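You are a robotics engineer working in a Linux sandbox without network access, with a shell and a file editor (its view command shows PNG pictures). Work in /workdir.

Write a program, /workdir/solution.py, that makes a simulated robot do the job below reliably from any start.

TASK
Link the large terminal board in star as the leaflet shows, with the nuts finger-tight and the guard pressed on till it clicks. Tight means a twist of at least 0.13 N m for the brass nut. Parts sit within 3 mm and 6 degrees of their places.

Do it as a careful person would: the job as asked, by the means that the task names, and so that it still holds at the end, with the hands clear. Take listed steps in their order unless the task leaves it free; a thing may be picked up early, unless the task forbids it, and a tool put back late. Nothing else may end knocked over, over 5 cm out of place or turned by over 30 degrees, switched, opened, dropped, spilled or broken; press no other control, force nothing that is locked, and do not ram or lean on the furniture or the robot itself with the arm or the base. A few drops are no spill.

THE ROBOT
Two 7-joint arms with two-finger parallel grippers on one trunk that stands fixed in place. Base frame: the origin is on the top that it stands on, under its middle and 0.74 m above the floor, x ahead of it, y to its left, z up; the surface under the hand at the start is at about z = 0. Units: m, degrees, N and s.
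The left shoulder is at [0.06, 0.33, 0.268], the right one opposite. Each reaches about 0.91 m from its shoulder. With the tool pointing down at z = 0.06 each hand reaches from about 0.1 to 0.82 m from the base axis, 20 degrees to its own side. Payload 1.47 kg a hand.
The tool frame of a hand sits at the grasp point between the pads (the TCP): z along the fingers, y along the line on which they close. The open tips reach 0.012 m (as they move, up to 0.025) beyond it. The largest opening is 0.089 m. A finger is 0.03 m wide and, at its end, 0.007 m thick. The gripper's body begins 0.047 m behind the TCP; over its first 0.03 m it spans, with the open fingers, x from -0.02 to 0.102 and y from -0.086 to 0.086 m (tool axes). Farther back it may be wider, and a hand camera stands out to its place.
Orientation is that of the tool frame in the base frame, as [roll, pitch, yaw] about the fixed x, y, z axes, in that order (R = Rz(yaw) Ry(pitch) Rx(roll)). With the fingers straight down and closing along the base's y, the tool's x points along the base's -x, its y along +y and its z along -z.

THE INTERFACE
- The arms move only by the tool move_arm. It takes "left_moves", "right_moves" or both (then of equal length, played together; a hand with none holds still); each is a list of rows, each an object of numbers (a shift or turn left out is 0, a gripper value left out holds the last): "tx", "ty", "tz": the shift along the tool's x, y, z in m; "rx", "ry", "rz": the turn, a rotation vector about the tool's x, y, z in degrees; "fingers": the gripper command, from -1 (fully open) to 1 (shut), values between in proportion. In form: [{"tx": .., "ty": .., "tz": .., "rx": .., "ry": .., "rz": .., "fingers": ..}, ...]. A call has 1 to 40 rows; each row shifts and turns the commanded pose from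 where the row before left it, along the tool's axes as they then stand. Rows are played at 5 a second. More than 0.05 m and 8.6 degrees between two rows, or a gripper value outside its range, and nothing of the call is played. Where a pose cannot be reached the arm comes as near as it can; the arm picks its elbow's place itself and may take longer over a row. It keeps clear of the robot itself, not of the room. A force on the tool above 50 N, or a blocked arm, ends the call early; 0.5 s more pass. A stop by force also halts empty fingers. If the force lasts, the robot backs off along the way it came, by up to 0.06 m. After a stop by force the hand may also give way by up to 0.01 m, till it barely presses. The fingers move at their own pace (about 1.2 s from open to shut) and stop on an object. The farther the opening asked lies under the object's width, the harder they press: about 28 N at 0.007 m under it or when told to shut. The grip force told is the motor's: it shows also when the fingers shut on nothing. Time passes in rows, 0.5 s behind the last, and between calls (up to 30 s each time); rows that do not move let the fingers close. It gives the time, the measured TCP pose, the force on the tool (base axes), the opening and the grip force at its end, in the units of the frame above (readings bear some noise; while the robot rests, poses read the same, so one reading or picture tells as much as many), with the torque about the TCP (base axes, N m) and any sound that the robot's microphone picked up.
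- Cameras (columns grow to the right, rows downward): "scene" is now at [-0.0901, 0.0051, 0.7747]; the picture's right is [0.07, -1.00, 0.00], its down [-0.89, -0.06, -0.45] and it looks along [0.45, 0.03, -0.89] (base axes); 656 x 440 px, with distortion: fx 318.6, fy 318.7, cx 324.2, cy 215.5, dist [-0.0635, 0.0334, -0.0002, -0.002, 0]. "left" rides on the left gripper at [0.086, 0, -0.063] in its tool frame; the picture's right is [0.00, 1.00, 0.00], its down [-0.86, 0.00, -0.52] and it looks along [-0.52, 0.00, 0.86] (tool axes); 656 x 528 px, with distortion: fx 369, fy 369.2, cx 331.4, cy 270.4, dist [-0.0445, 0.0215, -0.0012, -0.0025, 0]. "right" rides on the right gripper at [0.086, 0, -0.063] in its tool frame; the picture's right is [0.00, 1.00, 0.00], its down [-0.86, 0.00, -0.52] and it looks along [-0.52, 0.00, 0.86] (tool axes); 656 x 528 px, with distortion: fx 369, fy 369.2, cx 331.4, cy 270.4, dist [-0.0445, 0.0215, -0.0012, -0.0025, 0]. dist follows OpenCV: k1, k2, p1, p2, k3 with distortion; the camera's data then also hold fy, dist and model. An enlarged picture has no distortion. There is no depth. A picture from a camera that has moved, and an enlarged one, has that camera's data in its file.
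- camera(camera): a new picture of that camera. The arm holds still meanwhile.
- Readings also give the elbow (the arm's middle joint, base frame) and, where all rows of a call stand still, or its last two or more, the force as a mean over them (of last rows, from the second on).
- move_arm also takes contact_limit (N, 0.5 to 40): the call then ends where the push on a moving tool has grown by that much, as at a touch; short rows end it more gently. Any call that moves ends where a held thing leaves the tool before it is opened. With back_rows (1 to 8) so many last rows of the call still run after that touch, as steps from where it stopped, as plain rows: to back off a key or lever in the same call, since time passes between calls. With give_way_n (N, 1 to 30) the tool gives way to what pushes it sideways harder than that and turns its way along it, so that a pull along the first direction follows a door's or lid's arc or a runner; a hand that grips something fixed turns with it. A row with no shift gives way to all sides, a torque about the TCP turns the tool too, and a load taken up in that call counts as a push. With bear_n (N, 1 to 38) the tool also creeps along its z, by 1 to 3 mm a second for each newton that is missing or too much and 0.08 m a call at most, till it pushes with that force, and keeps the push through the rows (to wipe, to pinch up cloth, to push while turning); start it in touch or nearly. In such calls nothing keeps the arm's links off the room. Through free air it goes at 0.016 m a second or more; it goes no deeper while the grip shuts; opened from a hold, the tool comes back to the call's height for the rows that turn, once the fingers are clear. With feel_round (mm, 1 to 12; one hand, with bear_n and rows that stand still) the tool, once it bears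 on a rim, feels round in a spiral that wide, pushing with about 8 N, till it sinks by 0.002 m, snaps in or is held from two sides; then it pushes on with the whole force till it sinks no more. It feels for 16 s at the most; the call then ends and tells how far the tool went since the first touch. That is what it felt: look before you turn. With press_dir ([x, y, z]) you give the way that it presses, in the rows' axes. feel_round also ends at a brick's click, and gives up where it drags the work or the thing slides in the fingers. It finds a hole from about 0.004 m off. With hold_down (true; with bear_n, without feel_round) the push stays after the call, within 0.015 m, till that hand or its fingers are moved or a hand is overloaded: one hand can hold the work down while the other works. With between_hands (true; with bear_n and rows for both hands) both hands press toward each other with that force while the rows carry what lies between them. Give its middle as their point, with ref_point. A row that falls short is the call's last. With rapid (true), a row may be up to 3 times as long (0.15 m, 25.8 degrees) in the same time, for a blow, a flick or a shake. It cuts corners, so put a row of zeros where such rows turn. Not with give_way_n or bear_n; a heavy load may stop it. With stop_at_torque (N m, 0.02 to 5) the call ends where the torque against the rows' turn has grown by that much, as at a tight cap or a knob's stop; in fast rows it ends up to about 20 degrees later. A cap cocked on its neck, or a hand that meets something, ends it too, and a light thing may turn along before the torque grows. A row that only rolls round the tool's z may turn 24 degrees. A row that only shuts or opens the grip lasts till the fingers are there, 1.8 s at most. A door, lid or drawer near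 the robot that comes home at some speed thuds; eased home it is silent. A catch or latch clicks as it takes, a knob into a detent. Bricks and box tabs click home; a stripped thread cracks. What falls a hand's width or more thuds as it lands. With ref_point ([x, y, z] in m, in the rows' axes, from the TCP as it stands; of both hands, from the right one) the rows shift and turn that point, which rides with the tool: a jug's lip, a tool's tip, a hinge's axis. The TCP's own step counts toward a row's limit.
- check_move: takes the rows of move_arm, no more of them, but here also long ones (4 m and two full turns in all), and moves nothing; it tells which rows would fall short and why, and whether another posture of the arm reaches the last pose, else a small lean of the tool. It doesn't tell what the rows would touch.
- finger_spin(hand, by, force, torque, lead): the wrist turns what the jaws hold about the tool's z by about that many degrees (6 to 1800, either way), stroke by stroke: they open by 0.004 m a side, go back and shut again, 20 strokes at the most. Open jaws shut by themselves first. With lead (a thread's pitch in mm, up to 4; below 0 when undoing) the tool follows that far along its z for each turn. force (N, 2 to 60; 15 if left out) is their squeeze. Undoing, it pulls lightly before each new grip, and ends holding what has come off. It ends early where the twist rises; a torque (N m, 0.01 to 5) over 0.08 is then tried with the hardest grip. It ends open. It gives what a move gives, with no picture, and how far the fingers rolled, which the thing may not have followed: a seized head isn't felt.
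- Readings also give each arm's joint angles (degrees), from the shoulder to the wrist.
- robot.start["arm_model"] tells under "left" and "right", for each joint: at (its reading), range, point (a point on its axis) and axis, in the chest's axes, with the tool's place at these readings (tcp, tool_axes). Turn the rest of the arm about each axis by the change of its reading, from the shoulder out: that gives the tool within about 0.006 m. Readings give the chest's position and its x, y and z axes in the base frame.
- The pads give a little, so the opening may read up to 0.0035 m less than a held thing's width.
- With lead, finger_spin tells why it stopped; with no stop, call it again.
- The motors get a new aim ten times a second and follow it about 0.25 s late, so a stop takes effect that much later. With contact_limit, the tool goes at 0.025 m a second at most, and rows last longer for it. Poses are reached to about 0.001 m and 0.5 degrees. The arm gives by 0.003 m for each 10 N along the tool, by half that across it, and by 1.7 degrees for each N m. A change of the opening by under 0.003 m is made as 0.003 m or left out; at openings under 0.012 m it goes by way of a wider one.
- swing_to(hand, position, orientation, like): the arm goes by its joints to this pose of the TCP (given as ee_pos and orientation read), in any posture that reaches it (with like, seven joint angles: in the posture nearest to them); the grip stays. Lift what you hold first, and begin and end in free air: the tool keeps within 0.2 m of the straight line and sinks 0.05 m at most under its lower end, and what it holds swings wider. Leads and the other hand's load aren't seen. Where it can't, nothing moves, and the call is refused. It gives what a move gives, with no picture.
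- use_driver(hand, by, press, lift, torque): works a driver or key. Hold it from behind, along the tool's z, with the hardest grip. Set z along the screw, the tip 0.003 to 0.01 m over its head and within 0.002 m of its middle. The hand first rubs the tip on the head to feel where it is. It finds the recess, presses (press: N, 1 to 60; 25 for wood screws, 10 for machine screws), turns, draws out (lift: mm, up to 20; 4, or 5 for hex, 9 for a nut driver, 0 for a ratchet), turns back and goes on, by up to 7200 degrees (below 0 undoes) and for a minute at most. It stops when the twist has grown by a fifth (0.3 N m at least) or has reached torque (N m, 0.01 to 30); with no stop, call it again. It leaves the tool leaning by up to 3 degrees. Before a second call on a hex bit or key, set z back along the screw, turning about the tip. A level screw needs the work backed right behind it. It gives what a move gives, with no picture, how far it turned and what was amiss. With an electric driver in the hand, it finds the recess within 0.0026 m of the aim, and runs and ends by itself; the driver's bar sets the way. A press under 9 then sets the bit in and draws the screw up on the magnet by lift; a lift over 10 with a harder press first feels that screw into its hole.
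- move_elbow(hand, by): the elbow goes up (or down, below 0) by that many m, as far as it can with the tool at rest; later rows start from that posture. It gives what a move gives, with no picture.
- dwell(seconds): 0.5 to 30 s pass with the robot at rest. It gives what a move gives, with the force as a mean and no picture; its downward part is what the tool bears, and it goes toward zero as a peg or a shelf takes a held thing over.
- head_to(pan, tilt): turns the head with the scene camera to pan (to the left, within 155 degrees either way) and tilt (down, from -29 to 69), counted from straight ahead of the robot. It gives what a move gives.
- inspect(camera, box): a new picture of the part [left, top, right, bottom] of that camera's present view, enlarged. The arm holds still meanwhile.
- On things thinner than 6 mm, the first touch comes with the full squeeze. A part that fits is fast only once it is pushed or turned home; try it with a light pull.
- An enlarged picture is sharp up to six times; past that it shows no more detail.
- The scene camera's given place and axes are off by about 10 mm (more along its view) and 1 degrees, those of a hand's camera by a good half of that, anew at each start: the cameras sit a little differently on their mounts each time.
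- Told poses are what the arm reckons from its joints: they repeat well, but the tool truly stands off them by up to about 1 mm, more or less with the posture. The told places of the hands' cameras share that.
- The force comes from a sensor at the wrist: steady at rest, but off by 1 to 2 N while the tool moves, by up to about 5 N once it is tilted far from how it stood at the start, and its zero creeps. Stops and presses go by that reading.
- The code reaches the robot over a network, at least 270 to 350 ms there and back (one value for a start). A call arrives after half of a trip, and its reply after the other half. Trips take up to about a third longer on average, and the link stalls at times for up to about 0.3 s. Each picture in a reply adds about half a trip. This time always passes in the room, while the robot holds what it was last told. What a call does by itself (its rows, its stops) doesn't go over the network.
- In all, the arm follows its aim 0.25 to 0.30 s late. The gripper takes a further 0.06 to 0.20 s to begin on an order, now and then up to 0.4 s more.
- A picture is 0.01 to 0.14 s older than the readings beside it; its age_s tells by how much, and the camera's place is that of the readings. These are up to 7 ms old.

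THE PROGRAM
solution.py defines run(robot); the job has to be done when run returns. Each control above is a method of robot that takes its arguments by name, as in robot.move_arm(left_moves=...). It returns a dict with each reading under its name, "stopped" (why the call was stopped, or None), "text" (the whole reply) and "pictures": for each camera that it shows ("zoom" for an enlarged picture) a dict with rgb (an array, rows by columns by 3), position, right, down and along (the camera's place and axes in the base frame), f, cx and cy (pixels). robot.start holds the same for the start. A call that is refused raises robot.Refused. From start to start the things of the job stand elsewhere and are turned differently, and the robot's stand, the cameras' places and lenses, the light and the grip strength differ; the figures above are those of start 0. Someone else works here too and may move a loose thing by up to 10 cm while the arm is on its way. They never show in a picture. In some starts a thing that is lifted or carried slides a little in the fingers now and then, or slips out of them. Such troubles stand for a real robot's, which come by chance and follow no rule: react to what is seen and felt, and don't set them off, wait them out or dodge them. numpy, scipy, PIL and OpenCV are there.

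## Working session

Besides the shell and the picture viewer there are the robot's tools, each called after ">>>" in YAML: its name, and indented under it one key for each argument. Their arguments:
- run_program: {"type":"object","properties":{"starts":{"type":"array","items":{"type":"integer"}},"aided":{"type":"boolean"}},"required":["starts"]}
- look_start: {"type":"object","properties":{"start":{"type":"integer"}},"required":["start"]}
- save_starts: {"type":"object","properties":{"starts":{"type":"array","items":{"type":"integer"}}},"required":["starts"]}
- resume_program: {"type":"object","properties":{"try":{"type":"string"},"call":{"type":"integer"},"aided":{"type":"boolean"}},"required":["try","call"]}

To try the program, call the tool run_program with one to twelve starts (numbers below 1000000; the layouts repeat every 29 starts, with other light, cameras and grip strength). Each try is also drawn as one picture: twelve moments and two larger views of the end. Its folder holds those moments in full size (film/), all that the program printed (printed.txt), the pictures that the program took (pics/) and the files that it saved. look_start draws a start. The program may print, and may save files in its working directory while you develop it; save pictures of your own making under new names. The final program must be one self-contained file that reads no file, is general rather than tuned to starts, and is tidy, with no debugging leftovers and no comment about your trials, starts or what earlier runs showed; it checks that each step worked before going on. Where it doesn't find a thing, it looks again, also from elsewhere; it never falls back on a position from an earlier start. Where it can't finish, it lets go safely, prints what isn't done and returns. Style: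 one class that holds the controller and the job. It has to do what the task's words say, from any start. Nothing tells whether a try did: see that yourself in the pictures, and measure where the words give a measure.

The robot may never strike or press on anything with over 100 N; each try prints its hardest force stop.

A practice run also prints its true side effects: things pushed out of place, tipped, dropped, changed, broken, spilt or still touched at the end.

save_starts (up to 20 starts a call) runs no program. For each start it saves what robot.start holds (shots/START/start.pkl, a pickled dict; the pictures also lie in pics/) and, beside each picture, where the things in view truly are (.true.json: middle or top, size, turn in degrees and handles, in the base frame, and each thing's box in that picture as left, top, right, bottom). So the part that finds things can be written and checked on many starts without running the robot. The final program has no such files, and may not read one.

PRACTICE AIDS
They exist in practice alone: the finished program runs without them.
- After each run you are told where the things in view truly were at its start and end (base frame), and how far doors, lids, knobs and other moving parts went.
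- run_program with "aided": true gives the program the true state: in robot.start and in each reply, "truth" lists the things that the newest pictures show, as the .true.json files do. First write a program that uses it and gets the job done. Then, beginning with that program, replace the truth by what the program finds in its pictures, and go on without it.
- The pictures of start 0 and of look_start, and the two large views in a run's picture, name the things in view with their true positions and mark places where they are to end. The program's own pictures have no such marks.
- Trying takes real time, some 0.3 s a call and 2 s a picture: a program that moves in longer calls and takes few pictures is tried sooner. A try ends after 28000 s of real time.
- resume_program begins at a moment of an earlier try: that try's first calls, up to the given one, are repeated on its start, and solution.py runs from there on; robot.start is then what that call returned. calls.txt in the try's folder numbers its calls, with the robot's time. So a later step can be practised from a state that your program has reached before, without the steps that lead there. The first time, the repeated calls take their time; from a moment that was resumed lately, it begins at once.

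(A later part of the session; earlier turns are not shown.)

```bash
cd /workdir && ls src && wc -l src/*.py && cat mk.sh && cat src/00_head.py src/01_const.py src/main.py
```

```text
00_head.py
01_const.py
10_geom.py
20_motion.py
30_vision.py
35_fallen.py
40_bench.py
50_take.py
60_fit.py
90_dev.py
91_quick.py
92_drop.py
93_resume.py
94_par.py
exp_collect.py
exp_drop.py
exp_reach.py
main.py
   30 src/00_head.py
   75 src/01_const.py
   62 src/10_geom.py
  162 src/20_motion.py
  345 src/30_vision.py
   60 src/35_fallen.py
  185 src/40_bench.py
  234 src/50_take.py
  196 src/60_fit.py
   67 src/90_dev.py
    5 src/91_quick.py
   15 src/92_drop.py
    7 src/93_resume.py
    1 src/94_par.py
   73 src/exp_collect.py
   35 src/exp_drop.py
   45 src/exp_reach.py
   19 src/main.py
 1616 total
#!/bin/bash
cd /workdir
if [ "$1" = final ]; then python3 build.py solution.py 00_head 01_const main; else python3 build.py solution.py 00_head 01_const main 90_dev "$@"; fi
python3 -m py_compile solution.py && wc -l solution.py
"""Links the large terminal board in star: link, three nuts, two barriers, guard.

Lengths are in mm, angles in degrees, poses are 4 x 4 matrices in the base frame.
Hand frame: at the TCP, y along the jaws' travel, z up the fingers, the camera on the -x side.
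Part frame: at the part's middle, x along it, y across the faces that are gripped, z up.
Board frame: on the bench under the block's middle, x toward the row W2 U2 V2, z up.
"""
import functools
import itertools
import re

import cv2
import numpy as np
from scipy.optimize import least_squares
from scipy.spatial import ConvexHull
from scipy.spatial.transform import Rotation

SIDES = {"left": 1, "right": -1}
TOOL_TO_HAND = np.diag([-1.0, 1.0, -1.0, 1.0])
FULL_GAP = 88.8
TIP_REACH = ([0, 10, 22, 31, 40, 55, 70, FULL_GAP], [24.3, 25.1, 25.2, 24.8, 24.3, 22.0, 18.6, 12.2])
TIP = 25.0
TRAVEL_HEIGHT, HIGH = 150, 340
LEANS, MOST_TILT = (0, 15, -15, 28, -28, 44, -44), 52
CAMERA_POLE = [(-45, 45, -45, 45, 0, 100), (-70, 72, -28, 28, 90, 125)]

# An arm comes and goes tucked in. Postures at the side: the hand's distance from the shoulder, and the joint angles.
SIDEWAYS = 76
TUCKED = (280, [-SIDEWAYS, -38, 0, 128, 0, 90, 0])
PARKED = (410, [80, 10, -155, 110, 3, 85, -5])

# The board: where its studs and slots are, what is solid, and the marks that the cameras fix it by.
STUD_ROW, STUD_PITCH, SLOT_X, BLOCK_TOP = 22.5, 45.0, -25.0, 36.3
BOARD_SOLIDS = [(-94, 94, -125, 125, 0, 10),  # plate
                (-79, 79, -98, 98, 0, 16), (-53, 53, -70, 70, 0, BLOCK_TOP),  # floor of the box, block
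                *[(x - 2, x + 2, -98, 98, 0, 38) for x in (77.5, -77.5)],  # walls
                *[(-79, 79, y - 2, y + 2, 0, 38) for y in (96, -96)],
                *[(x - 8, x + 8, y - 8, y + 8, 0, 38) for x in (72, -72) for y in (90, -90)],  # corner posts
                *[(-97, -79, y - 12, y + 12, 0, 36) for y in (41, -41)],  # glands
                *[(-12, 12, y - 15, y + 15, 0, 52) for y in (109, -109)],  # clamps
                *[(x - 7, x + 7, y - 7, y + 7, 0, 17) for x in (82, -82) for y in (112, -112)],  # bolts
                *[(-47, -3, y - 5, y + 5, 0, 49) for y in (STUD_PITCH / 2, -STUD_PITCH / 2)],  # slots
                (-33, -12, -55, 55, 0, 52), (13, 32, -55, 55, 0, 44),  # nuts that are in place
                *[(x - 5, x + 5, y - 5, y + 5, 0, 61) for x in (STUD_ROW, -STUD_ROW) for y in (-STUD_PITCH, 0, STUD_PITCH)]]
BACK_WALL = [(440, 900, -900, 900, 0, 900), (320, 900, -900, 900, 330, 900)]
LABELS = {"W2": (46.1, 45), "U2": (46.1, 0), "V2": (46.1, -45), "U1": (-47, 45), "V1": (-47, 0), "W1": (-47, -45)}
LETTER_WIDTH = {"W": 9.44, "U": 7.22, "V": 6.67}
STROKES = {"W": [[(-4, -3.3), (-2.05, 3), (0, -3.1), (2.05, 3), (4, -3.3)]],
           "U": [[(-2.3, -3.2), (-2.3, 1), (-1.6, 2.5), (0, 2.9), (1.6, 2.5), (2.3, 1), (2.3, -3.2)]],
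           "V": [[(-2.5, -3.3), (0, 3), (2.5, -3.3)]],
           "1": [[(-1.6, -2), (0.25, -3.1), (0.25, 2.7)], [(-1.6, 2.75), (2, 2.75)]],
           "2": [[(-1.8, -1.8), (-1.4, -2.7), (0, -3.1), (1.3, -2.7), (1.7, -1.55), (1.1, -0.35), (-1.4, 1.7),
                  (-1.9, 2.7), (2, 2.7)]]}
LID_HOLES = [(x, y, 38.2) for x in (72, -72) for y in (90.1, -90.1)]
MARK_PIXEL = 0.25

# The leaflet: its sheet in a frame at the middle of its foot, and its dark drawings (y, z, half sizes, darkness).
LEAFLET_LEAN = 29.0
LEAFLET_SHEET = (0, 3, -210, 210, 0, 302)
LEAFLET_INK = [(-129, 68, 67, 53, 1.0), (22, 74, 55, 30, 1.0), (150, 202, 38, 22, 1.0), (-153, 181, 48, 40, 0.6),
               (50, 188, 38, 22, 0.4), (-54, 187, 38, 22, 0.4), (150, 53, 38, 22, 0.4), (25, 283, 170, 10, 0.5)]

# The loose parts. hue: direction of the colour; period: turn after which it looks the same; waits: heights of its
# middle; release: how far above its place it is let go, and entry: how far above that it meets the board; push: force
# to get it in; stand: the fixture that it waits in, and sunk: how deep; rests: its axes that may point up when it is
# laid down, each with a cost.
EITHER_FACE = [((0, 0, 1), 0), ((0, 0, -1), 0)]
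PARTS = {
    "guard": dict(size=(121, 31, 31), hue=47, period=180, waits=(15.5,), release=0, entry=25, push=4,
                  rests=[((0, 0, 1), 0), ((0, 1, 0), 70), ((0, -1, 0), 70)]),
    "link": dict(size=(112, 22, 3), hue=78, period=180, waits=(17.5, 1.5), release=5, entry=12, push=4, rests=EITHER_FACE,
                 stand=[(-60, 60, -28, 28, -17.5, -11.5), (19, 25, -20, 20, -17.5, -2), (-25, -19, -20, 20, -17.5, -2)]),
    "barrier": dict(size=(40, 4, 48), hue=165, period=180, waits=(30,), release=0, entry=13, push=11,
                    rests=[((0, 0, 1), 0), ((0, 1, 0), -5), ((0, -1, 0), -5)],
                    stand=[(-26, 26, -8, 8, -30, -12), (-32, 32, -24, 24, -30, -24)], sunk=13),
    "nut": dict(size=(19.6, 17, 10), hue=78, period=60, waits=(5,), release=9, entry=5, push=4, rests=EITHER_FACE),
}

# Ways to grip a part. turn: yaw and roll that bring y across the gripped faces; size: of what is gripped, so turned;
# tip: height of the fingertips over its middle; shifts: places along it; fits: the part can be fitted from this grip,
# while from the others it is only moved or turned over.
GRIPS = {
    "guard": [dict(turn=(0, 0), size=(121, 31, 31), tip=-2, shifts=(0, 42, -42), cost=0, fits=True),
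              dict(turn=(0, 0), size=(121, 31, 31), tip=7.5, shifts=(0, 35, -35), cost=70, fits=False),
              dict(turn=(0, 90), size=(121, 31, 31), tip=7.5, shifts=(0, 35, -35), cost=70, fits=False)],
    "link": [dict(turn=(0, 0), size=(112, 22, 3), tip=-8.5, shifts=(0,), cost=0, fits=True),
             dict(turn=(0, 0), size=(112, 22, 3), tip=-3, shifts=(0, 20, -20, 38, -38), cost=70, fits=False),
             dict(turn=(0, 90), size=(112, 3, 22), tip=4, shifts=(0, 20, -20, 38, -38), cost=70, fits=False)],
    "barrier": [dict(turn=(0, 0), size=(40, 4, 48), tip=8, shifts=(0, 8, -8), cost=0, fits=True),
                dict(turn=(90, 0), size=(4, 40, 48), tip=-3, shifts=(0, 6, -6), cost=30, fits=True),
                dict(turn=(0, 0), size=(40, 4, 48), tip=12, shifts=(0, 12, -12), cost=90, fits=False),
                dict(turn=(90, 0), size=(4, 40, 48), tip=-3, shifts=(0, 12, -12, 24, -24), cost=90, fits=False),
                dict(turn=(0, 90), size=(40, 48, 4), tip=-3, shifts=(0, 12, -12, 24, -24), cost=90, fits=False)],
    "nut": [dict(turn=(0, 0), size=(9.8, 17, 10), tip=-3, shifts=(0, 8, -8), cost=0, fits=True),
            dict(turn=(0, 0), size=(9.8, 17, 10), tip=-3, shifts=(0, 13, -13), cost=70, fits=False),
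            dict(turn=(30, 0), size=(5, 19.6, 8), tip=-6, shifts=(0, 9, -9, 12, -12), cost=75, fits=False)],
}
CRAMPED = 150  # cost from which a grasp counts as hemmed in

# The leaflet's steps: the part, and its place in the board frame (x, y, z, yaw).
STEPS = [("link", (STUD_ROW, 0, 45.5, 90)),
         *[("nut", (STUD_ROW, y, 52, 0)) for y in (STUD_PITCH, 0, -STUD_PITCH)],
         *[("barrier", (SLOT_X, y, 60, 0)) for y in (STUD_PITCH / 2, -STUD_PITCH / 2)],
         ("guard", (STUD_ROW, 0, 51.5, 90))]
THREAD_PITCH, TIGHT = 1.5, 0.2


class StarLinker:
    """The controller and the job."""

    def __init__(self, robot):
        self.robot, self.reading, self.heard = robot, robot.start, []
        self.shoulder = {side: 1000 * np.array(robot.start["arm_model"][side]["point"][0][:2]) for side in SIDES}
        self.mount_error = {camera: np.eye(4) for camera in ("scene", *SIDES)}
        self.marks, self.shapes = self.make_marks(), self.make_shapes()
        self.side, self.board = None, None
        self.furniture, self.stands, self.loose, self.fitted = [], [], [], []
        self.astray, self.failures, self.held = {}, [], None

#INCLUDE 10_geom 20_motion 30_vision 35_fallen 40_bench 50_take 60_fit


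def run(robot):
    StarLinker(robot).run()
```

```bash
cd /workdir && cat src/10_geom.py src/20_motion.py
```

```text
    # ------------------------------------------------------------------ geometry

    @staticmethod
    def pose(x=0.0, y=0.0, z=0.0, yaw=0.0, pitch=0.0, roll=0.0):
        out = np.eye(4)
        out[:3, :3] = Rotation.from_euler("ZYX", [yaw, pitch, roll], degrees=True).as_matrix()
        out[:3, 3] = x, y, z
        return out

    @staticmethod
    def coords(pose):
        """The inverse of pose(): x, y, z, yaw, pitch, roll."""
        return np.r_[pose[:3, 3], Rotation.from_matrix(pose[:3, :3]).as_euler("ZYX", degrees=True)]

    @staticmethod
    def apply(pose, points):
        return np.asarray(points, float) @ pose[:3, :3].T + pose[:3, 3]

    @staticmethod
    def wrap(angle, period=360):
        return (angle + period / 2) % period - period / 2

    def raised(self, pose, by):
        return self.pose(z=by) @ pose

    @staticmethod
    def tilt(pose):
        return np.degrees(np.arccos(np.clip(pose[2, 2], -1, 1)))

    @staticmethod
    def box_points(bounds, spacing=np.inf):
        """Points on the surface of a box (x0, x1, y0, y1, z0, z1); by default its corners."""
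        bounds = np.reshape(bounds, (3, 2))
        axes = [np.linspace(a, b, 2 + int(abs(b - a) / spacing)) for a, b in bounds]
        points = np.array(list(itertools.product(*axes)))
        return points[(points[:, :, None] == bounds).any(axis=(1, 2))]

    def box_distance(self, points, frame, bounds):
        """Signed distance of points from a box that is given in a frame."""
        local = self.apply(np.linalg.inv(frame), points)
        out = np.maximum(np.array(bounds[0::2]) - local, local - np.array(bounds[1::2]))
        return np.linalg.norm(np.maximum(out, 0), axis=-1) + np.minimum(out.max(axis=-1), 0)

    def distance(self, points, solids):
        """Signed distance of points from the nearest of some boxes, each given with its frame."""
        return np.min([self.box_distance(points, *solid) for solid in solids], axis=0)

    @staticmethod
    def finger_boxes(gap):
        """Pad, backing and knuckle of both fingers in the hand frame."""
        tip = -np.interp(gap, *TIP_REACH)
        pieces = [(15, 0, 7, 0, 42), (9, 7, 13, 8, 44), (16, 0, 20, 41, 58), (9, 15, 35, 50, 70), (9, 15, 52, 62, 95)]
        return [(-half, half, *sorted((s * (gap / 2 + y0), s * min(gap / 2 + y1, 86))), tip + z0, tip + z1)
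                for half, y0, y1, z0, z1 in pieces for s in (1, -1)]

    @functools.lru_cache(maxsize=None)
    def hand_points(self, gap):
        """Points on the fingers, and points on the gripper's body, camera and wrist."""
        body = [(-104, 22, -52, 52, 47, 77), (-104, 40, -55, 55, 77, 125), (-50, 50, -55, 55, 125, 290)]
        return (np.vstack([self.box_points(b, 9) for b in self.finger_boxes(gap)]),
                np.vstack([self.box_points(b, 22) for b in body]))

    # -------------------------------------------------------------------- motion

    def call(self, control, **arguments):
        """Runs a control of the robot and keeps its readings."""
        self.reading = getattr(self.robot, control)(**arguments)
        self.heard += re.findall(r"heard: (.*)", self.reading["text"])
        return self.reading["stopped"]

    def hand(self, side):
        roll, pitch, yaw = self.reading[side + "_orientation"]
        return self.pose(*1000 * np.array(self.reading[side + "_ee_pos"]), yaw, pitch, roll) @ TOOL_TO_HAND

    def gap(self, side):
        return 1000 * self.reading[side + "_grip_width"]

    def force(self, side):
        return np.array(self.reading[side + "_wrist_force"])

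    def polar(self, side, pose):
        """Distance and bearing of a pose from a shoulder."""
        x, y = pose[:2, 3] - self.shoulder[side]
        return np.hypot(x, y), np.degrees(np.arctan2(y, x))

    def twist(self, side, pose):
        """The wrist's roll at a hand pose, 0 with the camera facing away from the shoulder."""
        return self.wrap(self.coords(pose)[3] - self.polar(side, pose)[1] - 180)

    def path(self, side, stops, step=35.0, turn=8.0):
        """Hand poses from the present one through the stops, never turning past the wrist's end."""
        knots = []
        for stop in [self.hand(side), *stops]:
            twist = self.twist(side, stop)
            if not knots:
                joint = SIDES[side] * self.reading[side + "_joint angles"][6]
                twist = joint + self.wrap(twist - joint)
            knot = self.coords(stop)
            knot[3] = twist + self.polar(side, stop)[1] + 180
            if knots and abs(self.wrap(knot[3] - knots[-1][3])) < 12:
                knot[3] = knots[-1][3] + self.wrap(knot[3] - knots[-1][3])
            knots.append(knot)
        poses = [self.pose(*knots[0])]
        for a, b in zip(knots, knots[1:]):
            yaw, pitch, roll = np.abs(b - a)[3:]
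            count = int(np.ceil(max(np.linalg.norm((b - a)[:3]) / step, np.hypot(yaw + roll, pitch) / turn, 1e-6)))
            poses += [self.pose(*(a + (b - a) * (i + 1) / count)) for i in range(count)]
        return poses

    @staticmethod
    def rows(poses):
        """The rows of move_arm that lead along hand poses."""
        out = []
        for a, b in zip(poses, poses[1:]):
            step = TOOL_TO_HAND @ np.linalg.inv(a) @ b @ TOOL_TO_HAND
            values = [*step[:3, 3] / 1000, *Rotation.from_matrix(step[:3, :3]).as_rotvec(degrees=True)]
            out.append(dict(zip(("tx", "ty", "tz", "rx", "ry", "rz"), map(float, values))))
        return out

    @staticmethod
    def jaws(gap):
        """A row that drives the jaws to an opening."""
        return {"fingers": float(np.clip(1 - 2 * gap / FULL_GAP, -1, 1))}

    def play(self, side, rows, **options):
        """Plays rows; returns why they were stopped, or None."""
        for first in range(0, len(rows), 40):
            stopped = self.call("move_arm", **{side + "_moves": rows[first:first + 40]}, **options)
            if stopped:
                return stopped
        return None

    def move(self, side, *stops, gap=None, step=35.0, **options):
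        rows = self.rows(self.path(side, stops, step))
        if gap is not None:
            rows[0].update(self.jaws(gap))
        return self.play(side, rows, **options)

    def set_gap(self, side, gap):
        self.play(side, [self.jaws(gap)])
        return self.gap(side)

    def reachable(self, side, stops):
        rows = self.rows(self.path(side, stops, step=400.0, turn=90.0))
        return "every row is in reach" in self.robot.check_move(**{side + "_moves": rows})["text"]

    def around(self, side, distance, bearing, z, twist=0.0):
        """An upright hand pose, given from the shoulder."""
        x, y = self.shoulder[side] + distance * np.array([np.cos(np.radians(bearing)), np.sin(np.radians(bearing))])
        return self.pose(x, y, z, bearing + 180 + twist)

    def routes(self, side, goal, height):
        """Ways from the present hand pose to another: straight over, round the shoulder, and both higher up."""
        for level, round_about in itertools.product((height, HIGH), (False, True)):
            up, over = (self.raised(p, max(0, level - p[2, 3])) for p in (self.hand(side), goal))
            a, b = (np.array([*self.polar(side, p), p[2, 3], self.twist(side, p)]) for p in (up, over))
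            knots = [a + share * (b - a) for share in (0.25, 0.5, 0.75) if round_about]
            yield [up, *[self.around(side, max(knot[0], 260), *knot[1:]) for knot in knots], over, goal]

    def clearance(self, poses, gap, solids):
        """How near the fingers come to solids at hand poses, and how near the rest of the hand comes to them or the bench."""
        fingers, body = [np.vstack([self.apply(pose, part) for pose in poses]) for part in self.hand_points(gap)]
        return self.distance(fingers, solids).min(), min(self.distance(body, solids).min(), body[:, 2].min())

    def route(self, side, goal, height=TRAVEL_HEIGHT, onward=()):
        """Stops that lead to a pose through free air, with further poses in reach from there; None if there are none."""
        for stops in self.routes(side, goal, height):
            level = min(stop[2, 3] for stop in stops[:-1])
            poses = [pose for pose in self.path(side, stops[:-1], 60, 25) if pose[2, 3] > level - 1]
            if min(self.clearance(poses, FULL_GAP, self.solids())) > 15 and self.reachable(side, [*stops, *onward]):
                return stops
        return None

    def lower(self, side, goal, contact, limit, up=(0, 0, 1)):
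        """Goes straight down to a pose, aiming anew above the height where it may meet something; tells of a touch."""
        def above(height):
            return self.pose(*np.multiply(up, height)) @ goal

        here = (self.hand(side) - goal)[:3, 3] @ up
        return bool(self.move(side, above(here), above(min(here, contact + 6)), contact_limit=8)
                    or self.move(side, above(min(here, contact + 2)), goal, step=6, contact_limit=limit))

    def rise(self, side, height=TRAVEL_HEIGHT):
        hand = self.hand(side)
        return self.move(side, self.raised(hand, height - hand[2, 3])) if hand[2, 3] < height - 1 else None

    def swing(self, side, posture):
        """Changes the posture of an arm that is out at its side; straight, if the joints find no way."""
        distance, joints = posture
        goal = self.around(side, distance, SIDEWAYS * SIDES[side], 360)
        yaw, pitch, roll = self.coords(goal @ TOOL_TO_HAND)[3:]
        try:
            self.call("swing_to", hand=side, position=list(goal[:3, 3] / 1000), orientation=[roll, pitch, yaw], like=joints)
        except self.robot.Refused:
            self.move(side, goal)

    def sweep(self, side, bearing):
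        """Tucks an arm in, high over the bench, and turns it about its shoulder. A cramped arm is first stretched."""
        for _ in range(3):
            self.rise(side)
            start = self.polar(side, self.hand(side))[1], np.clip(self.twist(side, self.hand(side)), -150, 150)
            knots = np.linspace(start, (bearing * SIDES[side], 0), 7)
            stops = [self.around(side, TUCKED[0], heading, 360, twist) for heading, twist in knots]
            self.move(side, *stops)
            if np.linalg.norm((self.hand(side) - stops[-1])[:3, 3]) < 30:
                return
            outward = self.hand(side)[:2, 3] - self.shoulder[side]
            self.move(side, self.pose(*60 * outward / np.linalg.norm(outward), 10) @ self.hand(side), contact_limit=10)
        raise RuntimeError(f"the {side} arm is held up")

    def park(self, side):
        """Takes an arm out of the other arm's way and out of the scene camera's view."""
        self.sweep(side, SIDEWAYS)
        self.swing(side, PARKED)

    def use(self, side):
        """Leaves the bench to one arm, or with None to neither."""
        if side != self.side:
            if self.side:
                self.park(self.side)
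            self.side = side
            if side:
                self.swing(side, TUCKED)
                self.sweep(side, -25)
```

```bash
cd /workdir && cat src/30_vision.py src/35_fallen.py
```

```text
    # -------------------------------------------------------------------- vision

    def look(self, camera, box=None):
        """A view: an undistorted picture with its lens and the told pose of its camera."""
        if box is None:
            picture = self.robot.camera(camera=camera)["pictures"][camera]
        else:
            picture = self.robot.inspect(camera=camera, box=box)["pictures"]["zoom"]
        lens = np.array([[picture["f"], 0, picture["cx"]], [0, picture.get("fy", picture["f"]), picture["cy"]], [0, 0, 1]])
        rgb = np.ascontiguousarray(picture["rgb"], np.uint8)
        if "dist" in picture:
            rgb = cv2.undistort(rgb, lens, np.array(picture["dist"], float))
        return dict(camera=camera, rgb=rgb.astype(np.float32), lens=lens, told=self.told_eye(picture))

    @staticmethod
    def told_eye(picture):
        eye = np.eye(4)
        eye[:3, :3] = Rotation.from_matrix(np.array([picture["right"], picture["down"], picture["along"]]).T).as_matrix()
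        eye[:3, 3] = 1000 * np.array(picture["position"])
        return eye

    def eye(self, view):
        return view["told"] @ self.mount_error[view["camera"]]

    def project(self, view, points):
        seen = self.apply(np.linalg.inv(self.eye(view)), points) @ view["lens"].T
        return seen[..., :2] / np.maximum(seen[..., 2:], 1e-3)

    def on_level(self, view, pixel, z):
        """The point at a height that a pixel looks at."""
        eye = self.eye(view)
        ray = eye[:3, :3] @ np.linalg.solve(view["lens"], [*pixel, 1.0])
        return eye[:3, 3] + ray * (z - eye[2, 3]) / ray[2]

    def scale(self, view, point):
        """Pixels per mm at a point."""
        return view["lens"][0, 0] / max(self.apply(np.linalg.inv(self.eye(view)), point)[2], 1.0)

    def enlarge(self, view, point, radius):
        """An enlarged view of the surroundings of a point; the view itself if that gains little."""
        height, width = view["rgb"].shape[:2]
        half = np.array([width / height, 1]) * max(radius * self.scale(view, point), height / 12)
        if half[1] > height / 2.8:
            return view
        middle = np.clip(self.project(view, point), half, [width, height] - half)
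        return self.look(view["camera"], [int(round(v)) for v in (*middle - half, *middle + half)])

    @staticmethod
    def sample(image, pixels):
        pixels = np.asarray(pixels, np.float32)
        return cv2.remap(image, pixels[..., 0], pixels[..., 1], cv2.INTER_LINEAR, borderMode=cv2.BORDER_REPLICATE)

    def flatten(self, view, frame, half_x, half_y, pixel):
        """The plane z = 0 of a frame as a picture with x up and y to the left, its points, and what of it is in view."""
        xs, ys = (np.arange(round(half / pixel), -round(half / pixel) - 1, -1) * pixel for half in (half_x, half_y))
        points = self.apply(frame, np.stack(np.broadcast_arrays(xs[:, None], ys[None], 0.0), axis=-1))
        pixels = self.project(view, points)
        return self.sample(view["rgb"], pixels), points, self.in_picture(view, pixels)

    @staticmethod
    def in_picture(view, pixels):
        return ((pixels > 2) & (pixels < np.array(view["rgb"].shape[1::-1]) - 3)).all(axis=-1)

    @staticmethod
    def chroma(rgb):
        """Redness and yellowness, which shadows change little."""
        red, green, blue = np.moveaxis(rgb, -1, 0)
        return np.stack([red - green, (red + green) / 2 - blue], axis=-1) / (red + green + blue + 30)[..., None]

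    @staticmethod
    def tint(chroma, hue):
        """How strongly colours point along a hue."""
        along = chroma @ np.array([np.cos(np.radians(hue)), np.sin(np.radians(hue))], np.float32)
        across = chroma @ np.array([-np.sin(np.radians(hue)), np.cos(np.radians(hue))], np.float32)
        return np.clip(along - 1.5 * np.abs(across), 0, 0.16)

    def hidden_by(self, view, solids):
        """A mask of the pixels that boxes, each given with its frame, cover."""
        mask = np.zeros(view["rgb"].shape[:2], np.uint8)
        for frame, bounds in solids:
            points = self.apply(frame, self.box_points(bounds, 40))
            points = points[self.apply(np.linalg.inv(self.eye(view)), points)[:, 2] > 20]
            if len(points) > 2:
                cv2.fillConvexPoly(mask, cv2.convexHull(self.project(view, points).astype(np.int32)), 1)
        return mask

    # -------------------------------------------------------- board and leaflet

    def find_board(self, view):
        """The board's rough pose, by the blue box around its brown block; None if it is not in view."""
        pixel = 4.0
        rgb, points, seen = self.flatten(view, self.pose(400, 0, 36), 420, 600, pixel)
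        chroma = self.chroma(rgb)
        chroma -= np.median(chroma[seen], axis=0)
        colour = np.clip(chroma.sum(axis=-1), -0.2, 0.1) * seen
        x, y = np.meshgrid(*[np.arange(36, -37, -1) * pixel] * 2, indexing="ij")
        best = (0.5, None)
        for yaw in range(-90, 90, 3):
            local = self.apply(self.pose(yaw=-yaw), np.stack([x, y, 0 * x], axis=-1))
            block, box = ((np.abs(local[..., :2]) < half).all(axis=-1) for half in ((53, 70), (79, 97)))
            fit = cv2.matchTemplate(colour, (1.6 * block - box).astype(np.float32), cv2.TM_CCOEFF_NORMED)
            _, score, _, (column, row) = cv2.minMaxLoc(fit)
            if score > best[0]:
                best = (score, self.pose(*points[row + 36, column + 36, :2], yaw=yaw))
        return best[1]

    def find_leaflet(self, view):
        """The frame of the leaflet's sheet, by the pattern of its drawings; None if it is not in view."""
        pixel = 5.0
        z, y = np.meshgrid(np.arange(300, -1, -pixel), np.arange(205, -206, -pixel), indexing="ij")
        ink = sum(dark * ((abs(y - y0) < wide) & (abs(z - z0) < high)) for y0, z0, wide, high, dark in LEAFLET_INK)
        grey = np.log(cv2.GaussianBlur(view["rgb"].sum(axis=-1), (0, 0), 1) + 30)
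        strip = np.stack(np.broadcast_arrays(0.0, np.arange(650, -651, -pixel), z[:, :1]), axis=-1)
        best = (0.45, None)
        for ahead, yaw in itertools.product(range(60, 460, 8), range(-36, 37, 3)):
            frame = self.pose(*self.board[:2, 3], yaw=yaw) @ self.pose(ahead, pitch=LEAFLET_LEAN)
            shown = self.sample(grey, self.project(view, self.apply(frame, strip)))
            _, score, _, (column, _) = cv2.minMaxLoc(cv2.matchTemplate(shown, -ink.astype(np.float32), cv2.TM_CCOEFF_NORMED))
            if score > best[0]:
                best = (score, frame @ self.pose(y=650 - 205 - column * pixel))
        return best[1]

    def make_marks(self):
        """The board's labels and lid screw holes: place in the board frame, picture from above, colour weights."""
        marks, fine = [], 20
        for text, (x, y) in LABELS.items():
            canvas = np.zeros((int(9.25 * fine), int(18.25 * fine)), np.uint8)
            for character, shift in zip(text, (-2.9, LETTER_WIDTH[text[0]] / 2 - 0.1)):
                lines = [np.int32((np.array(line) + (9.125 + shift, 4.625)) * fine) for line in STROKES[character]]
                cv2.polylines(canvas, lines, False, 255, int(1.25 * fine))
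            marks.append(((x, y, BLOCK_TOP), canvas, (0, 0.5, 0.5)))
        for hole in LID_HOLES:
            canvas = np.full((int(10.25 * fine),) * 2, 255, np.uint8)
            marks.append((hole, cv2.circle(canvas, (len(canvas) // 2,) * 2, int(2.7 * fine), 0, -1), (0, 0.3, 0.7)))
        shrink = 1 / (fine * MARK_PIXEL)
        return [(np.array(place, float), cv2.GaussianBlur(cv2.resize(canvas, None, None, shrink, shrink, cv2.INTER_AREA)
                                                          .astype(np.float32), (0, 0), 1), np.float32(weights))
                for place, canvas, weights in marks]

    def sight_marks(self, view, board, reach):
        """The marks that a view shows within a reach of their places: board points and pixels."""
        maps = []
        for place, template, weights in self.marks:
            half = reach + (np.array(template.shape) // 2) * MARK_PIXEL
            rgb, _, seen = self.flatten(view, board @ self.pose(*place), *half, MARK_PIXEL)
            fit = cv2.matchTemplate(rgb @ weights, template, cv2.TM_CCOEFF_NORMED)
            whole = cv2.matchTemplate(np.float32(~seen), np.ones_like(template), cv2.TM_CCORR) < 0.1 * template.size
            maps.append(np.maximum(fit, 0) * whole)
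        slack = np.ones((int(2 * min(reach, 5) / MARK_PIXEL) + 1,) * 2, np.uint8)
        votes = cv2.blur(sum(cv2.dilate(fit, slack) ** 4 for fit in maps), (9, 9))
        near = cv2.dilate(np.uint8(votes == votes.max()), slack) if reach > 5 else 1
        places, pixels = [], []
        for (place, _, _), fit in zip(self.marks, maps):
            _, score, _, (column, row) = cv2.minMaxLoc(fit * near)
            if score > 0.72 and 0 < row < len(fit) - 1 and 0 < column < len(fit) - 1:
                peak = [row + self.vertex(*fit[row - 1:row + 2, column]), column + self.vertex(*fit[row, column - 1:column + 2])]
                shift = (len(fit) // 2 - np.array(peak)) * MARK_PIXEL
                places.append(place)
                pixels.append(self.project(view, self.apply(board, place + [*shift, 0])))
        return np.reshape(places, (-1, 3)), np.reshape(pixels, (-1, 2))

    @staticmethod
    def vertex(before, peak, after):
        """Where between its neighbours the top of a sampled peak lies."""
        return np.clip((after - before) / np.maximum(2 * (2 * peak - before - after), 1e-6), -0.5, 0.5)

    def adjust(self, sightings, board_spread, mount_spread=(1e-3,) * 6):
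        """Fits the board's pose and the camera's seat on its hand to sighted marks; gives the typical miss in pixels."""
        camera, board = sightings[0][0]["camera"], self.board
        spread = np.r_[board_spread, mount_spread]
        mount = self.mount_error[camera]

        def misses(change):
            self.board = board @ self.pose(*change[:4])
            self.mount_error[camera] = mount @ self.pose(*change[4:])
            return np.concatenate([(self.project(view, self.apply(self.board, places)) - pixels).ravel()
                                   for view, places, pixels in sightings])

        result = least_squares(lambda u: np.r_[misses(u * spread), 0.5 * u], np.zeros(10), loss="soft_l1", f_scale=0.7)
        return np.median(np.abs(misses(result.x * spread)))

    # ----------------------------------------------------------------- the parts

    def make_shapes(self):
        """For each kind of part its wire model."""
        def ring(radius, z, x=0.0, count=24):
            angles = np.linspace(0, 2 * np.pi, count + 1)
            return np.c_[x + radius * np.cos(angles), radius * np.sin(angles), np.full(count + 1, z)]

        guard = self.box_points((-60.3, 60.3, -15.5, 15.5, -15.5, 15.5))
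        barrier = np.vstack([self.box_points((-20, 20, -2, 2, -24, 19)), self.box_points((-15, 15, -2, 2, -24, 24))])
        return {
            "link": self.wire_model([ring(11, z, x) for z in (-1.5, 1.5) for x in (-45, 45)],
                                    [ring(5.35, z, x, 16) for z in (-1.5, 1.5) for x in (-45, 0, 45)]),
            "nut": self.wire_model([ring(8.4, -5), ring(8.4, 5), ring(9.8, -4, count=6), ring(9.8, 4, count=6)],
                                   [ring(radius, z) for z in (-5, 5) for radius in (8.4, 6.35)]),
            "barrier": self.wire_model([barrier], barrier[[[1, 3], [9, 11], [13, 15], [5, 7]]]),
            "guard": self.wire_model([guard], [guard[[1, 3, 7, 5, 1]]]),
        }

    @staticmethod
    def wire_model(corners, lines):
        """Points on the edges of a convex body and on lines on its top or bottom, each with a second point a little
        farther along its edge and with the normals of the faces on its two sides (for a line, one and none)."""
        hull = ConvexHull(np.vstack(corners))
        faces = hull.equations[:, :3]
        edges = [(*hull.points[np.delete(hull.simplices[i], k)], faces[i], faces[j])
                 for i, row in enumerate(hull.neighbors) for k, j in enumerate(row) if i < j and faces[i] @ faces[j] < 0.9999]
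        edges += [(a, b, (0, 0, np.sign(a[2])), (0, 0, 0)) for line in lines for a, b in zip(line, line[1:])]
        dots = []
        for a, b, *normals in edges:
            length = np.linalg.norm(b - a)
            count = max(1, round(np.sqrt(length) * 1.6))
            dots += [(a + (b - a) * share, a + (b - a) * (share + 0.1 / length), *normals) for share in (np.arange(count) + 0.5) / count]
        return np.array(dots)

    @staticmethod
    def showing(wires, eye):
        """Which points of a wire model lie on its outline or on a line that faces an eye, given in the part's frame."""
        facing = np.einsum("pfk,...k->...pf", wires[:, 2:], eye) > np.einsum("pfk,pk->pf", wires[:, 2:], wires[:, 0])
        return facing[..., 0] != facing[..., 1]

    def edge_pixels(self, view, pairs):
        """Where pairs of points on edges lie in the picture, and the edges' normals there."""
        pixels, onward = np.moveaxis(self.project(view, pairs), -2, 0)
        along = onward - pixels
        return pixels, along[..., ::-1] * (1, -1) / np.linalg.norm(along, axis=-1, keepdims=True)

    def edge_pairs(self, view, kind, pose, resting):
        """The pairs of points of a part's wire model that a view should show."""
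        wires = self.shapes[kind]
        shown = self.showing(wires, (np.linalg.inv(pose) @ self.eye(view))[:3, 3])
        if resting and "sunk" in PARTS[kind] and pose[2, 2] > 0.9:
            shown &= wires[:, 0, 2] > PARTS[kind]["sunk"] - PARTS[kind]["size"][2] / 2
        return wires[shown, :2]

    def features(self, rgb):
        light = np.log(rgb.sum(axis=-1, keepdims=True) + 60)
        return cv2.GaussianBlur(np.dstack([7 * self.chroma(rgb), light]), (0, 0), 0.8)

    def contrast(self, features, pixels, normals):
        return np.linalg.norm(self.sample(features, pixels + normals) - self.sample(features, pixels - normals), axis=-1)

    def scan(self, view, kind, pose, resting, axes, step):
        """The few best poses out of a grid round a pose; axes gives the values for x, y, z, yaw, pitch and roll."""
        grid = np.array(list(itertools.product(*axes)), float)
        pairs = self.edge_pairs(view, kind, pose, resting)
        normals = np.float32(self.edge_pixels(view, self.apply(pose, pairs))[1])
        shrink = min(1.0, 1.6 / (step * self.scale(view, pose[:3, 3])))
        features = self.features(cv2.resize(view["rgb"], None, None, shrink, shrink, cv2.INTER_AREA))
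        turns = Rotation.from_euler("ZYX", grid[:, 3:], degrees=True).as_matrix()
        pixels = self.project(view, self.apply(pose, pairs[:, 0] @ turns.transpose(0, 2, 1) + grid[:, None, :3]))
        pixels = (pixels + 0.5) * shrink - 0.5
        contrast = self.contrast(features, pixels, normals)
        score, best = (contrast / (contrast + 0.25)).mean(axis=1), []
        for _ in range(3):
            best.append(pose @ self.pose(*grid[score.argmax()]))
            score[np.linalg.norm(pixels - pixels[score.argmax()], axis=-1).mean(axis=1) < 1.5] = -1
        return best

    def seek_edges(self, view, kind, pose, resting, reach):
        """Seeks a part's edges near where a pose puts them. Gives how clearly each shows, and a function that tells
        for any pose how far each is missed, in half reaches."""
        if "features" not in view:
            view["features"] = self.features(view["rgb"])
        pairs = self.edge_pairs(view, kind, pose, resting)
        pixels, normals = self.edge_pixels(view, self.apply(pose, pairs))
        width = max(reach * self.scale(view, pose[:3, 3]), 0.9)
        offsets = np.arange(-np.ceil(2 * width) - 1, np.ceil(2 * width) + 1.5)
        line = pixels[:, None] + normals[:, None] * offsets[:, None]
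        contrast = self.contrast(view["features"], line, normals[:, None]) * self.in_picture(view, line)
        middle = contrast[:, 1:-1]
        peaks = (middle >= contrast[:, :-2]) & (middle >= contrast[:, 2:])
        merit = peaks * middle / (middle + 0.25) * np.exp(-0.5 * (offsets[1:-1] / width) ** 2)
        index, rows = merit.argmax(axis=1) + 1, np.arange(len(pairs))
        found = offsets[index] + self.vertex(*(contrast[rows, index + i] for i in (-1, 0, 1)))
        weight = np.clip(contrast[rows, index] / 0.08 - 0.5, 0, 1) * peaks.any(axis=1)

        def misses(other):
            shift = self.project(view, self.apply(other, pairs[:, 0])) - pixels
            return weight * ((shift * normals).sum(axis=1) - found) * 2 / width

        return weight, misses

    def refine(self, views, kind, pose, resting, spread, reach):
        """Draws a part's pose onto the edges in views. Gives the share of its edges that show there, and the pose."""
        spread, unknown, moved = np.array(spread, float), np.zeros(6), pose
        for width in np.geomspace(reach, 0.25, 4):
            weights, measures = zip(*[self.seek_edges(view, kind, moved, resting, width) for view in views])

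            def misses(u):
                trial = pose @ self.pose(*u * spread)
                return np.concatenate([measure(trial) for measure in measures])

            def tempered(u):
                miss = misses(u)
                return np.r_[np.sign(miss) * np.sqrt(np.log1p(miss ** 2)), 0.7 * u]

            unknown = least_squares(tempered, unknown, max_nfev=8).x
            moved = pose @ self.pose(*unknown * spread)
        return float(np.mean(np.concatenate(weights) * np.exp(-0.25 * misses(unknown) ** 2))), moved

    def spot(self, view, kind, solids):
        """Points on the bench, outside of given solids, that have a part's colour; the likeliest first."""
        part, pixel = PARTS[kind], 2.0
        frame = self.pose(self.board[0, 3] + 30, 0, part["waits"][0])
        rgb, points, seen = self.flatten(view, frame, 400, 620, pixel)
        chroma = self.chroma(rgb)
        ground = cv2.medianBlur(np.uint8(np.clip(np.dstack([chroma, chroma[..., 0]]) * 400 + 128, 0, 255)), 61)
        free = seen & (points[..., 0] > -30) & (self.sample(self.hidden_by(view, solids), self.project(view, points)) == 0)
        tint = self.tint(chroma - (ground[..., :2] - np.float32(127.5)) / 400, part["hue"]) * free
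        strength = cv2.GaussianBlur(tint, (0, 0), max(part["size"]) / 4.5 / pixel)
        peaks = np.argwhere((strength == cv2.dilate(strength, np.ones((9, 9), np.uint8))) & (strength > 0.012))
        return [points[row, column] for row, column in sorted(peaks, key=lambda p: -strength[tuple(p)])]

    def match(self, view, kind, point):
        """How well a resting part fits the view near a point (0 to 1), and its pose."""
        part = PARTS[kind]
        length, scale = max(part["size"]), self.scale(view, point)
        shrink = min(1.0, 70 / (length * scale))
        chroma = self.chroma(cv2.resize(view["rgb"], None, None, shrink, shrink, cv2.INTER_AREA))
        tint = np.pad(self.tint(chroma - np.median(chroma, axis=(0, 1)), part["hue"]), 1)
        half, reach = int(0.8 * length * scale * shrink), int((0.3 * length + 4) * scale * shrink)
        fits = []
        for z in part["waits"]:
            pixel, tried = self.project(view, point), []
            for _ in range(2):
                centre, tried = self.on_level(view, pixel, z), []
                window = cv2.getRectSubPix(tint, (2 * (half + reach) + 1,) * 2, tuple((pixel + 0.5) * shrink + 0.5))
                for yaw in range(0, part["period"], 5):
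                    corners = self.apply(self.pose(*centre, yaw), self.shapes[kind][:, 0])
                    corners[:, 2] = np.maximum(corners[:, 2], corners[:, 2].min() + part.get("sunk", 0))
                    outline = cv2.convexHull(np.int32(((self.project(view, corners) - pixel) * shrink + half) * 16))
                    shape = cv2.fillConvexPoly(np.zeros((2 * half + 1,) * 2, np.float32), outline, 1, cv2.LINE_8, 4)
                    _, score, _, place = cv2.minMaxLoc(cv2.matchTemplate(window, shape, cv2.TM_CCOEFF_NORMED))
                    tried.append((score, yaw, pixel + (np.array(place) - reach) / shrink))
                score, yaw, pixel = max(tried, key=lambda entry: entry[0])
            rough, step = self.pose(*self.on_level(view, pixel, z), yaw), 0.4 + length / 110
            shifts, turns = np.arange(-4, 5) * step, np.arange(-5, 6) * min(6, 115 * step / length)
            along = np.arange(-10, 11) * step if length > 100 else shifts
            for start in self.scan(view, kind, rough, True, (along, shifts, [0], turns, [0], [0]), step):
                share, pose = self.refine([view], kind, start, True, (5, 5, 0, 10, 0, 0), step)
                fits.append((share * min(1.0, max(score, 0) / 0.65) ** 2, pose))
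        return max(fits, key=lambda fit: fit[0])


    def guess_poses(self, views, kind, point, solids):
        """Likely poses of a part that lies anyhow near a point: random guesses, improved by ever smaller random steps."""
        random, size = np.random.default_rng(0), max(PARTS[kind]["size"])
        wires = random.permutation(self.shapes[kind])[:160]
        tints = [self.tint(self.chroma(view["rgb"]) - np.median(self.chroma(view["rgb"]), axis=(0, 1)), PARTS[kind]["hue"]) / 0.16
                 for view in views]
        places = np.c_[point[:2] + random.uniform(-100, 100, (32000, 2)), random.uniform(2, 68, 32000)]
        votes = np.sort([self.sample(cv2.GaussianBlur(tint, (0, 0), 4), self.project(view, places[None]))[0]
                         for view, tint in zip(views, tints)], axis=0)[1:].prod(axis=0) + 1e-12
        votes *= self.distance(places, solids) > 0
        places = random.choice(places, 600, p=votes / votes.sum())
        turns = Rotation.from_quat(random.normal(size=(len(places), 4))).as_matrix()
        others = [pose[:3, 3] for other, pose in self.parts() if other == kind]

        def merit(turns, places, layers):
            total = -2.0 * sum(np.linalg.norm(places - other, axis=1) < 13 for other in others)
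            pairs = np.einsum("nij,pkj->npki", turns, wires[:, :2], optimize=True) + places[:, None, None]
            inside = 0.7 * pairs[:, :50, 0] + 0.3 * places[:, None]
            for view, tint, (features, width) in zip(views, tints, layers):
                shown = self.showing(wires, np.einsum("nji,nj->ni", turns, self.eye(view)[:3, 3] - places))
                pixels, normals = self.edge_pixels(view, pairs)
                contrast = self.contrast(features, pixels, normals * width)
                total += (shown * contrast / (contrast + 0.4)).sum(axis=1) / shown.sum(axis=1)
                total += 0.5 * self.sample(tint, self.project(view, inside)).mean(axis=1)
            return total - 0.2 * np.maximum(0, -pairs[..., 2].min(axis=(1, 2)) - 1)

        for blur in (1.2 + size / 40, 1.4, 0.7):
            widths = [blur * self.scale(view, point) for view in views]
            layers = [(cv2.GaussianBlur(self.features(view["rgb"]), (0, 0), 0.6 * width), width) for view, width in zip(views, widths)]
            score = merit(turns, places, layers)
            for step in np.geomspace(2.5 * blur, 0.5 * blur, 40):
                spin = random.normal(size=places.shape) * step / np.hypot(*np.array(PARTS[kind]["size"])[[[1, 0, 0], [2, 2, 1]]]) * 2
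                trial = turns @ Rotation.from_rotvec(spin).as_matrix(), places + random.normal(size=places.shape) * step * 0.6
                new = merit(*trial, layers)
                turns[new > score], places[new > score] = trial[0][new > score], trial[1][new > score]
                score = np.maximum(score, new)
            best = np.argsort(-score)[:len(score) // 4]
            turns, places = turns[best], places[best]
        return [np.r_[np.c_[turn, place], [(0, 0, 0, 1)]] for turn, place in zip(turns, places)]

    def agreement(self, views, kind, pose):
        """The mean share of a part's edges that views show, each view being allowed its own small error."""
        return np.mean([self.refine([view], kind, pose, False, (0.7, 0.7, 0.7, 1, 1, 1), 0.6)[0] for view in views])

    def turn_guard(self, views, pose):
        """The guard's pose, rolled so that its open face is the bottom. Across that face the shade lightens in a step."""
        along, across = np.meshgrid(np.arange(-45, 46, 3), np.arange(-12, 12.1, 1.5))
        face = np.stack([along, across, np.full(along.shape, -15.5)], axis=-1)

        def openness(turned):
            steps, weights = [0.08 * turned[2, 2]], [0.01]
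            for view in views:
                eye = (np.linalg.inv(turned) @ self.eye(view))[:3, 3]
                light = np.median(self.sample(view["features"][..., 2], self.project(view, self.apply(turned, face))), axis=1)
                steps.append(((light[:-2] - light[2:]) * np.sign(eye[1])).max())
                weights.append(max(0, -(eye[2] + 15.5) / np.linalg.norm(eye) - 0.15))
            return np.average(steps, weights=weights)

        return max((pose @ self.pose(roll=roll) for roll in range(0, 360, 90)), key=openness)
```

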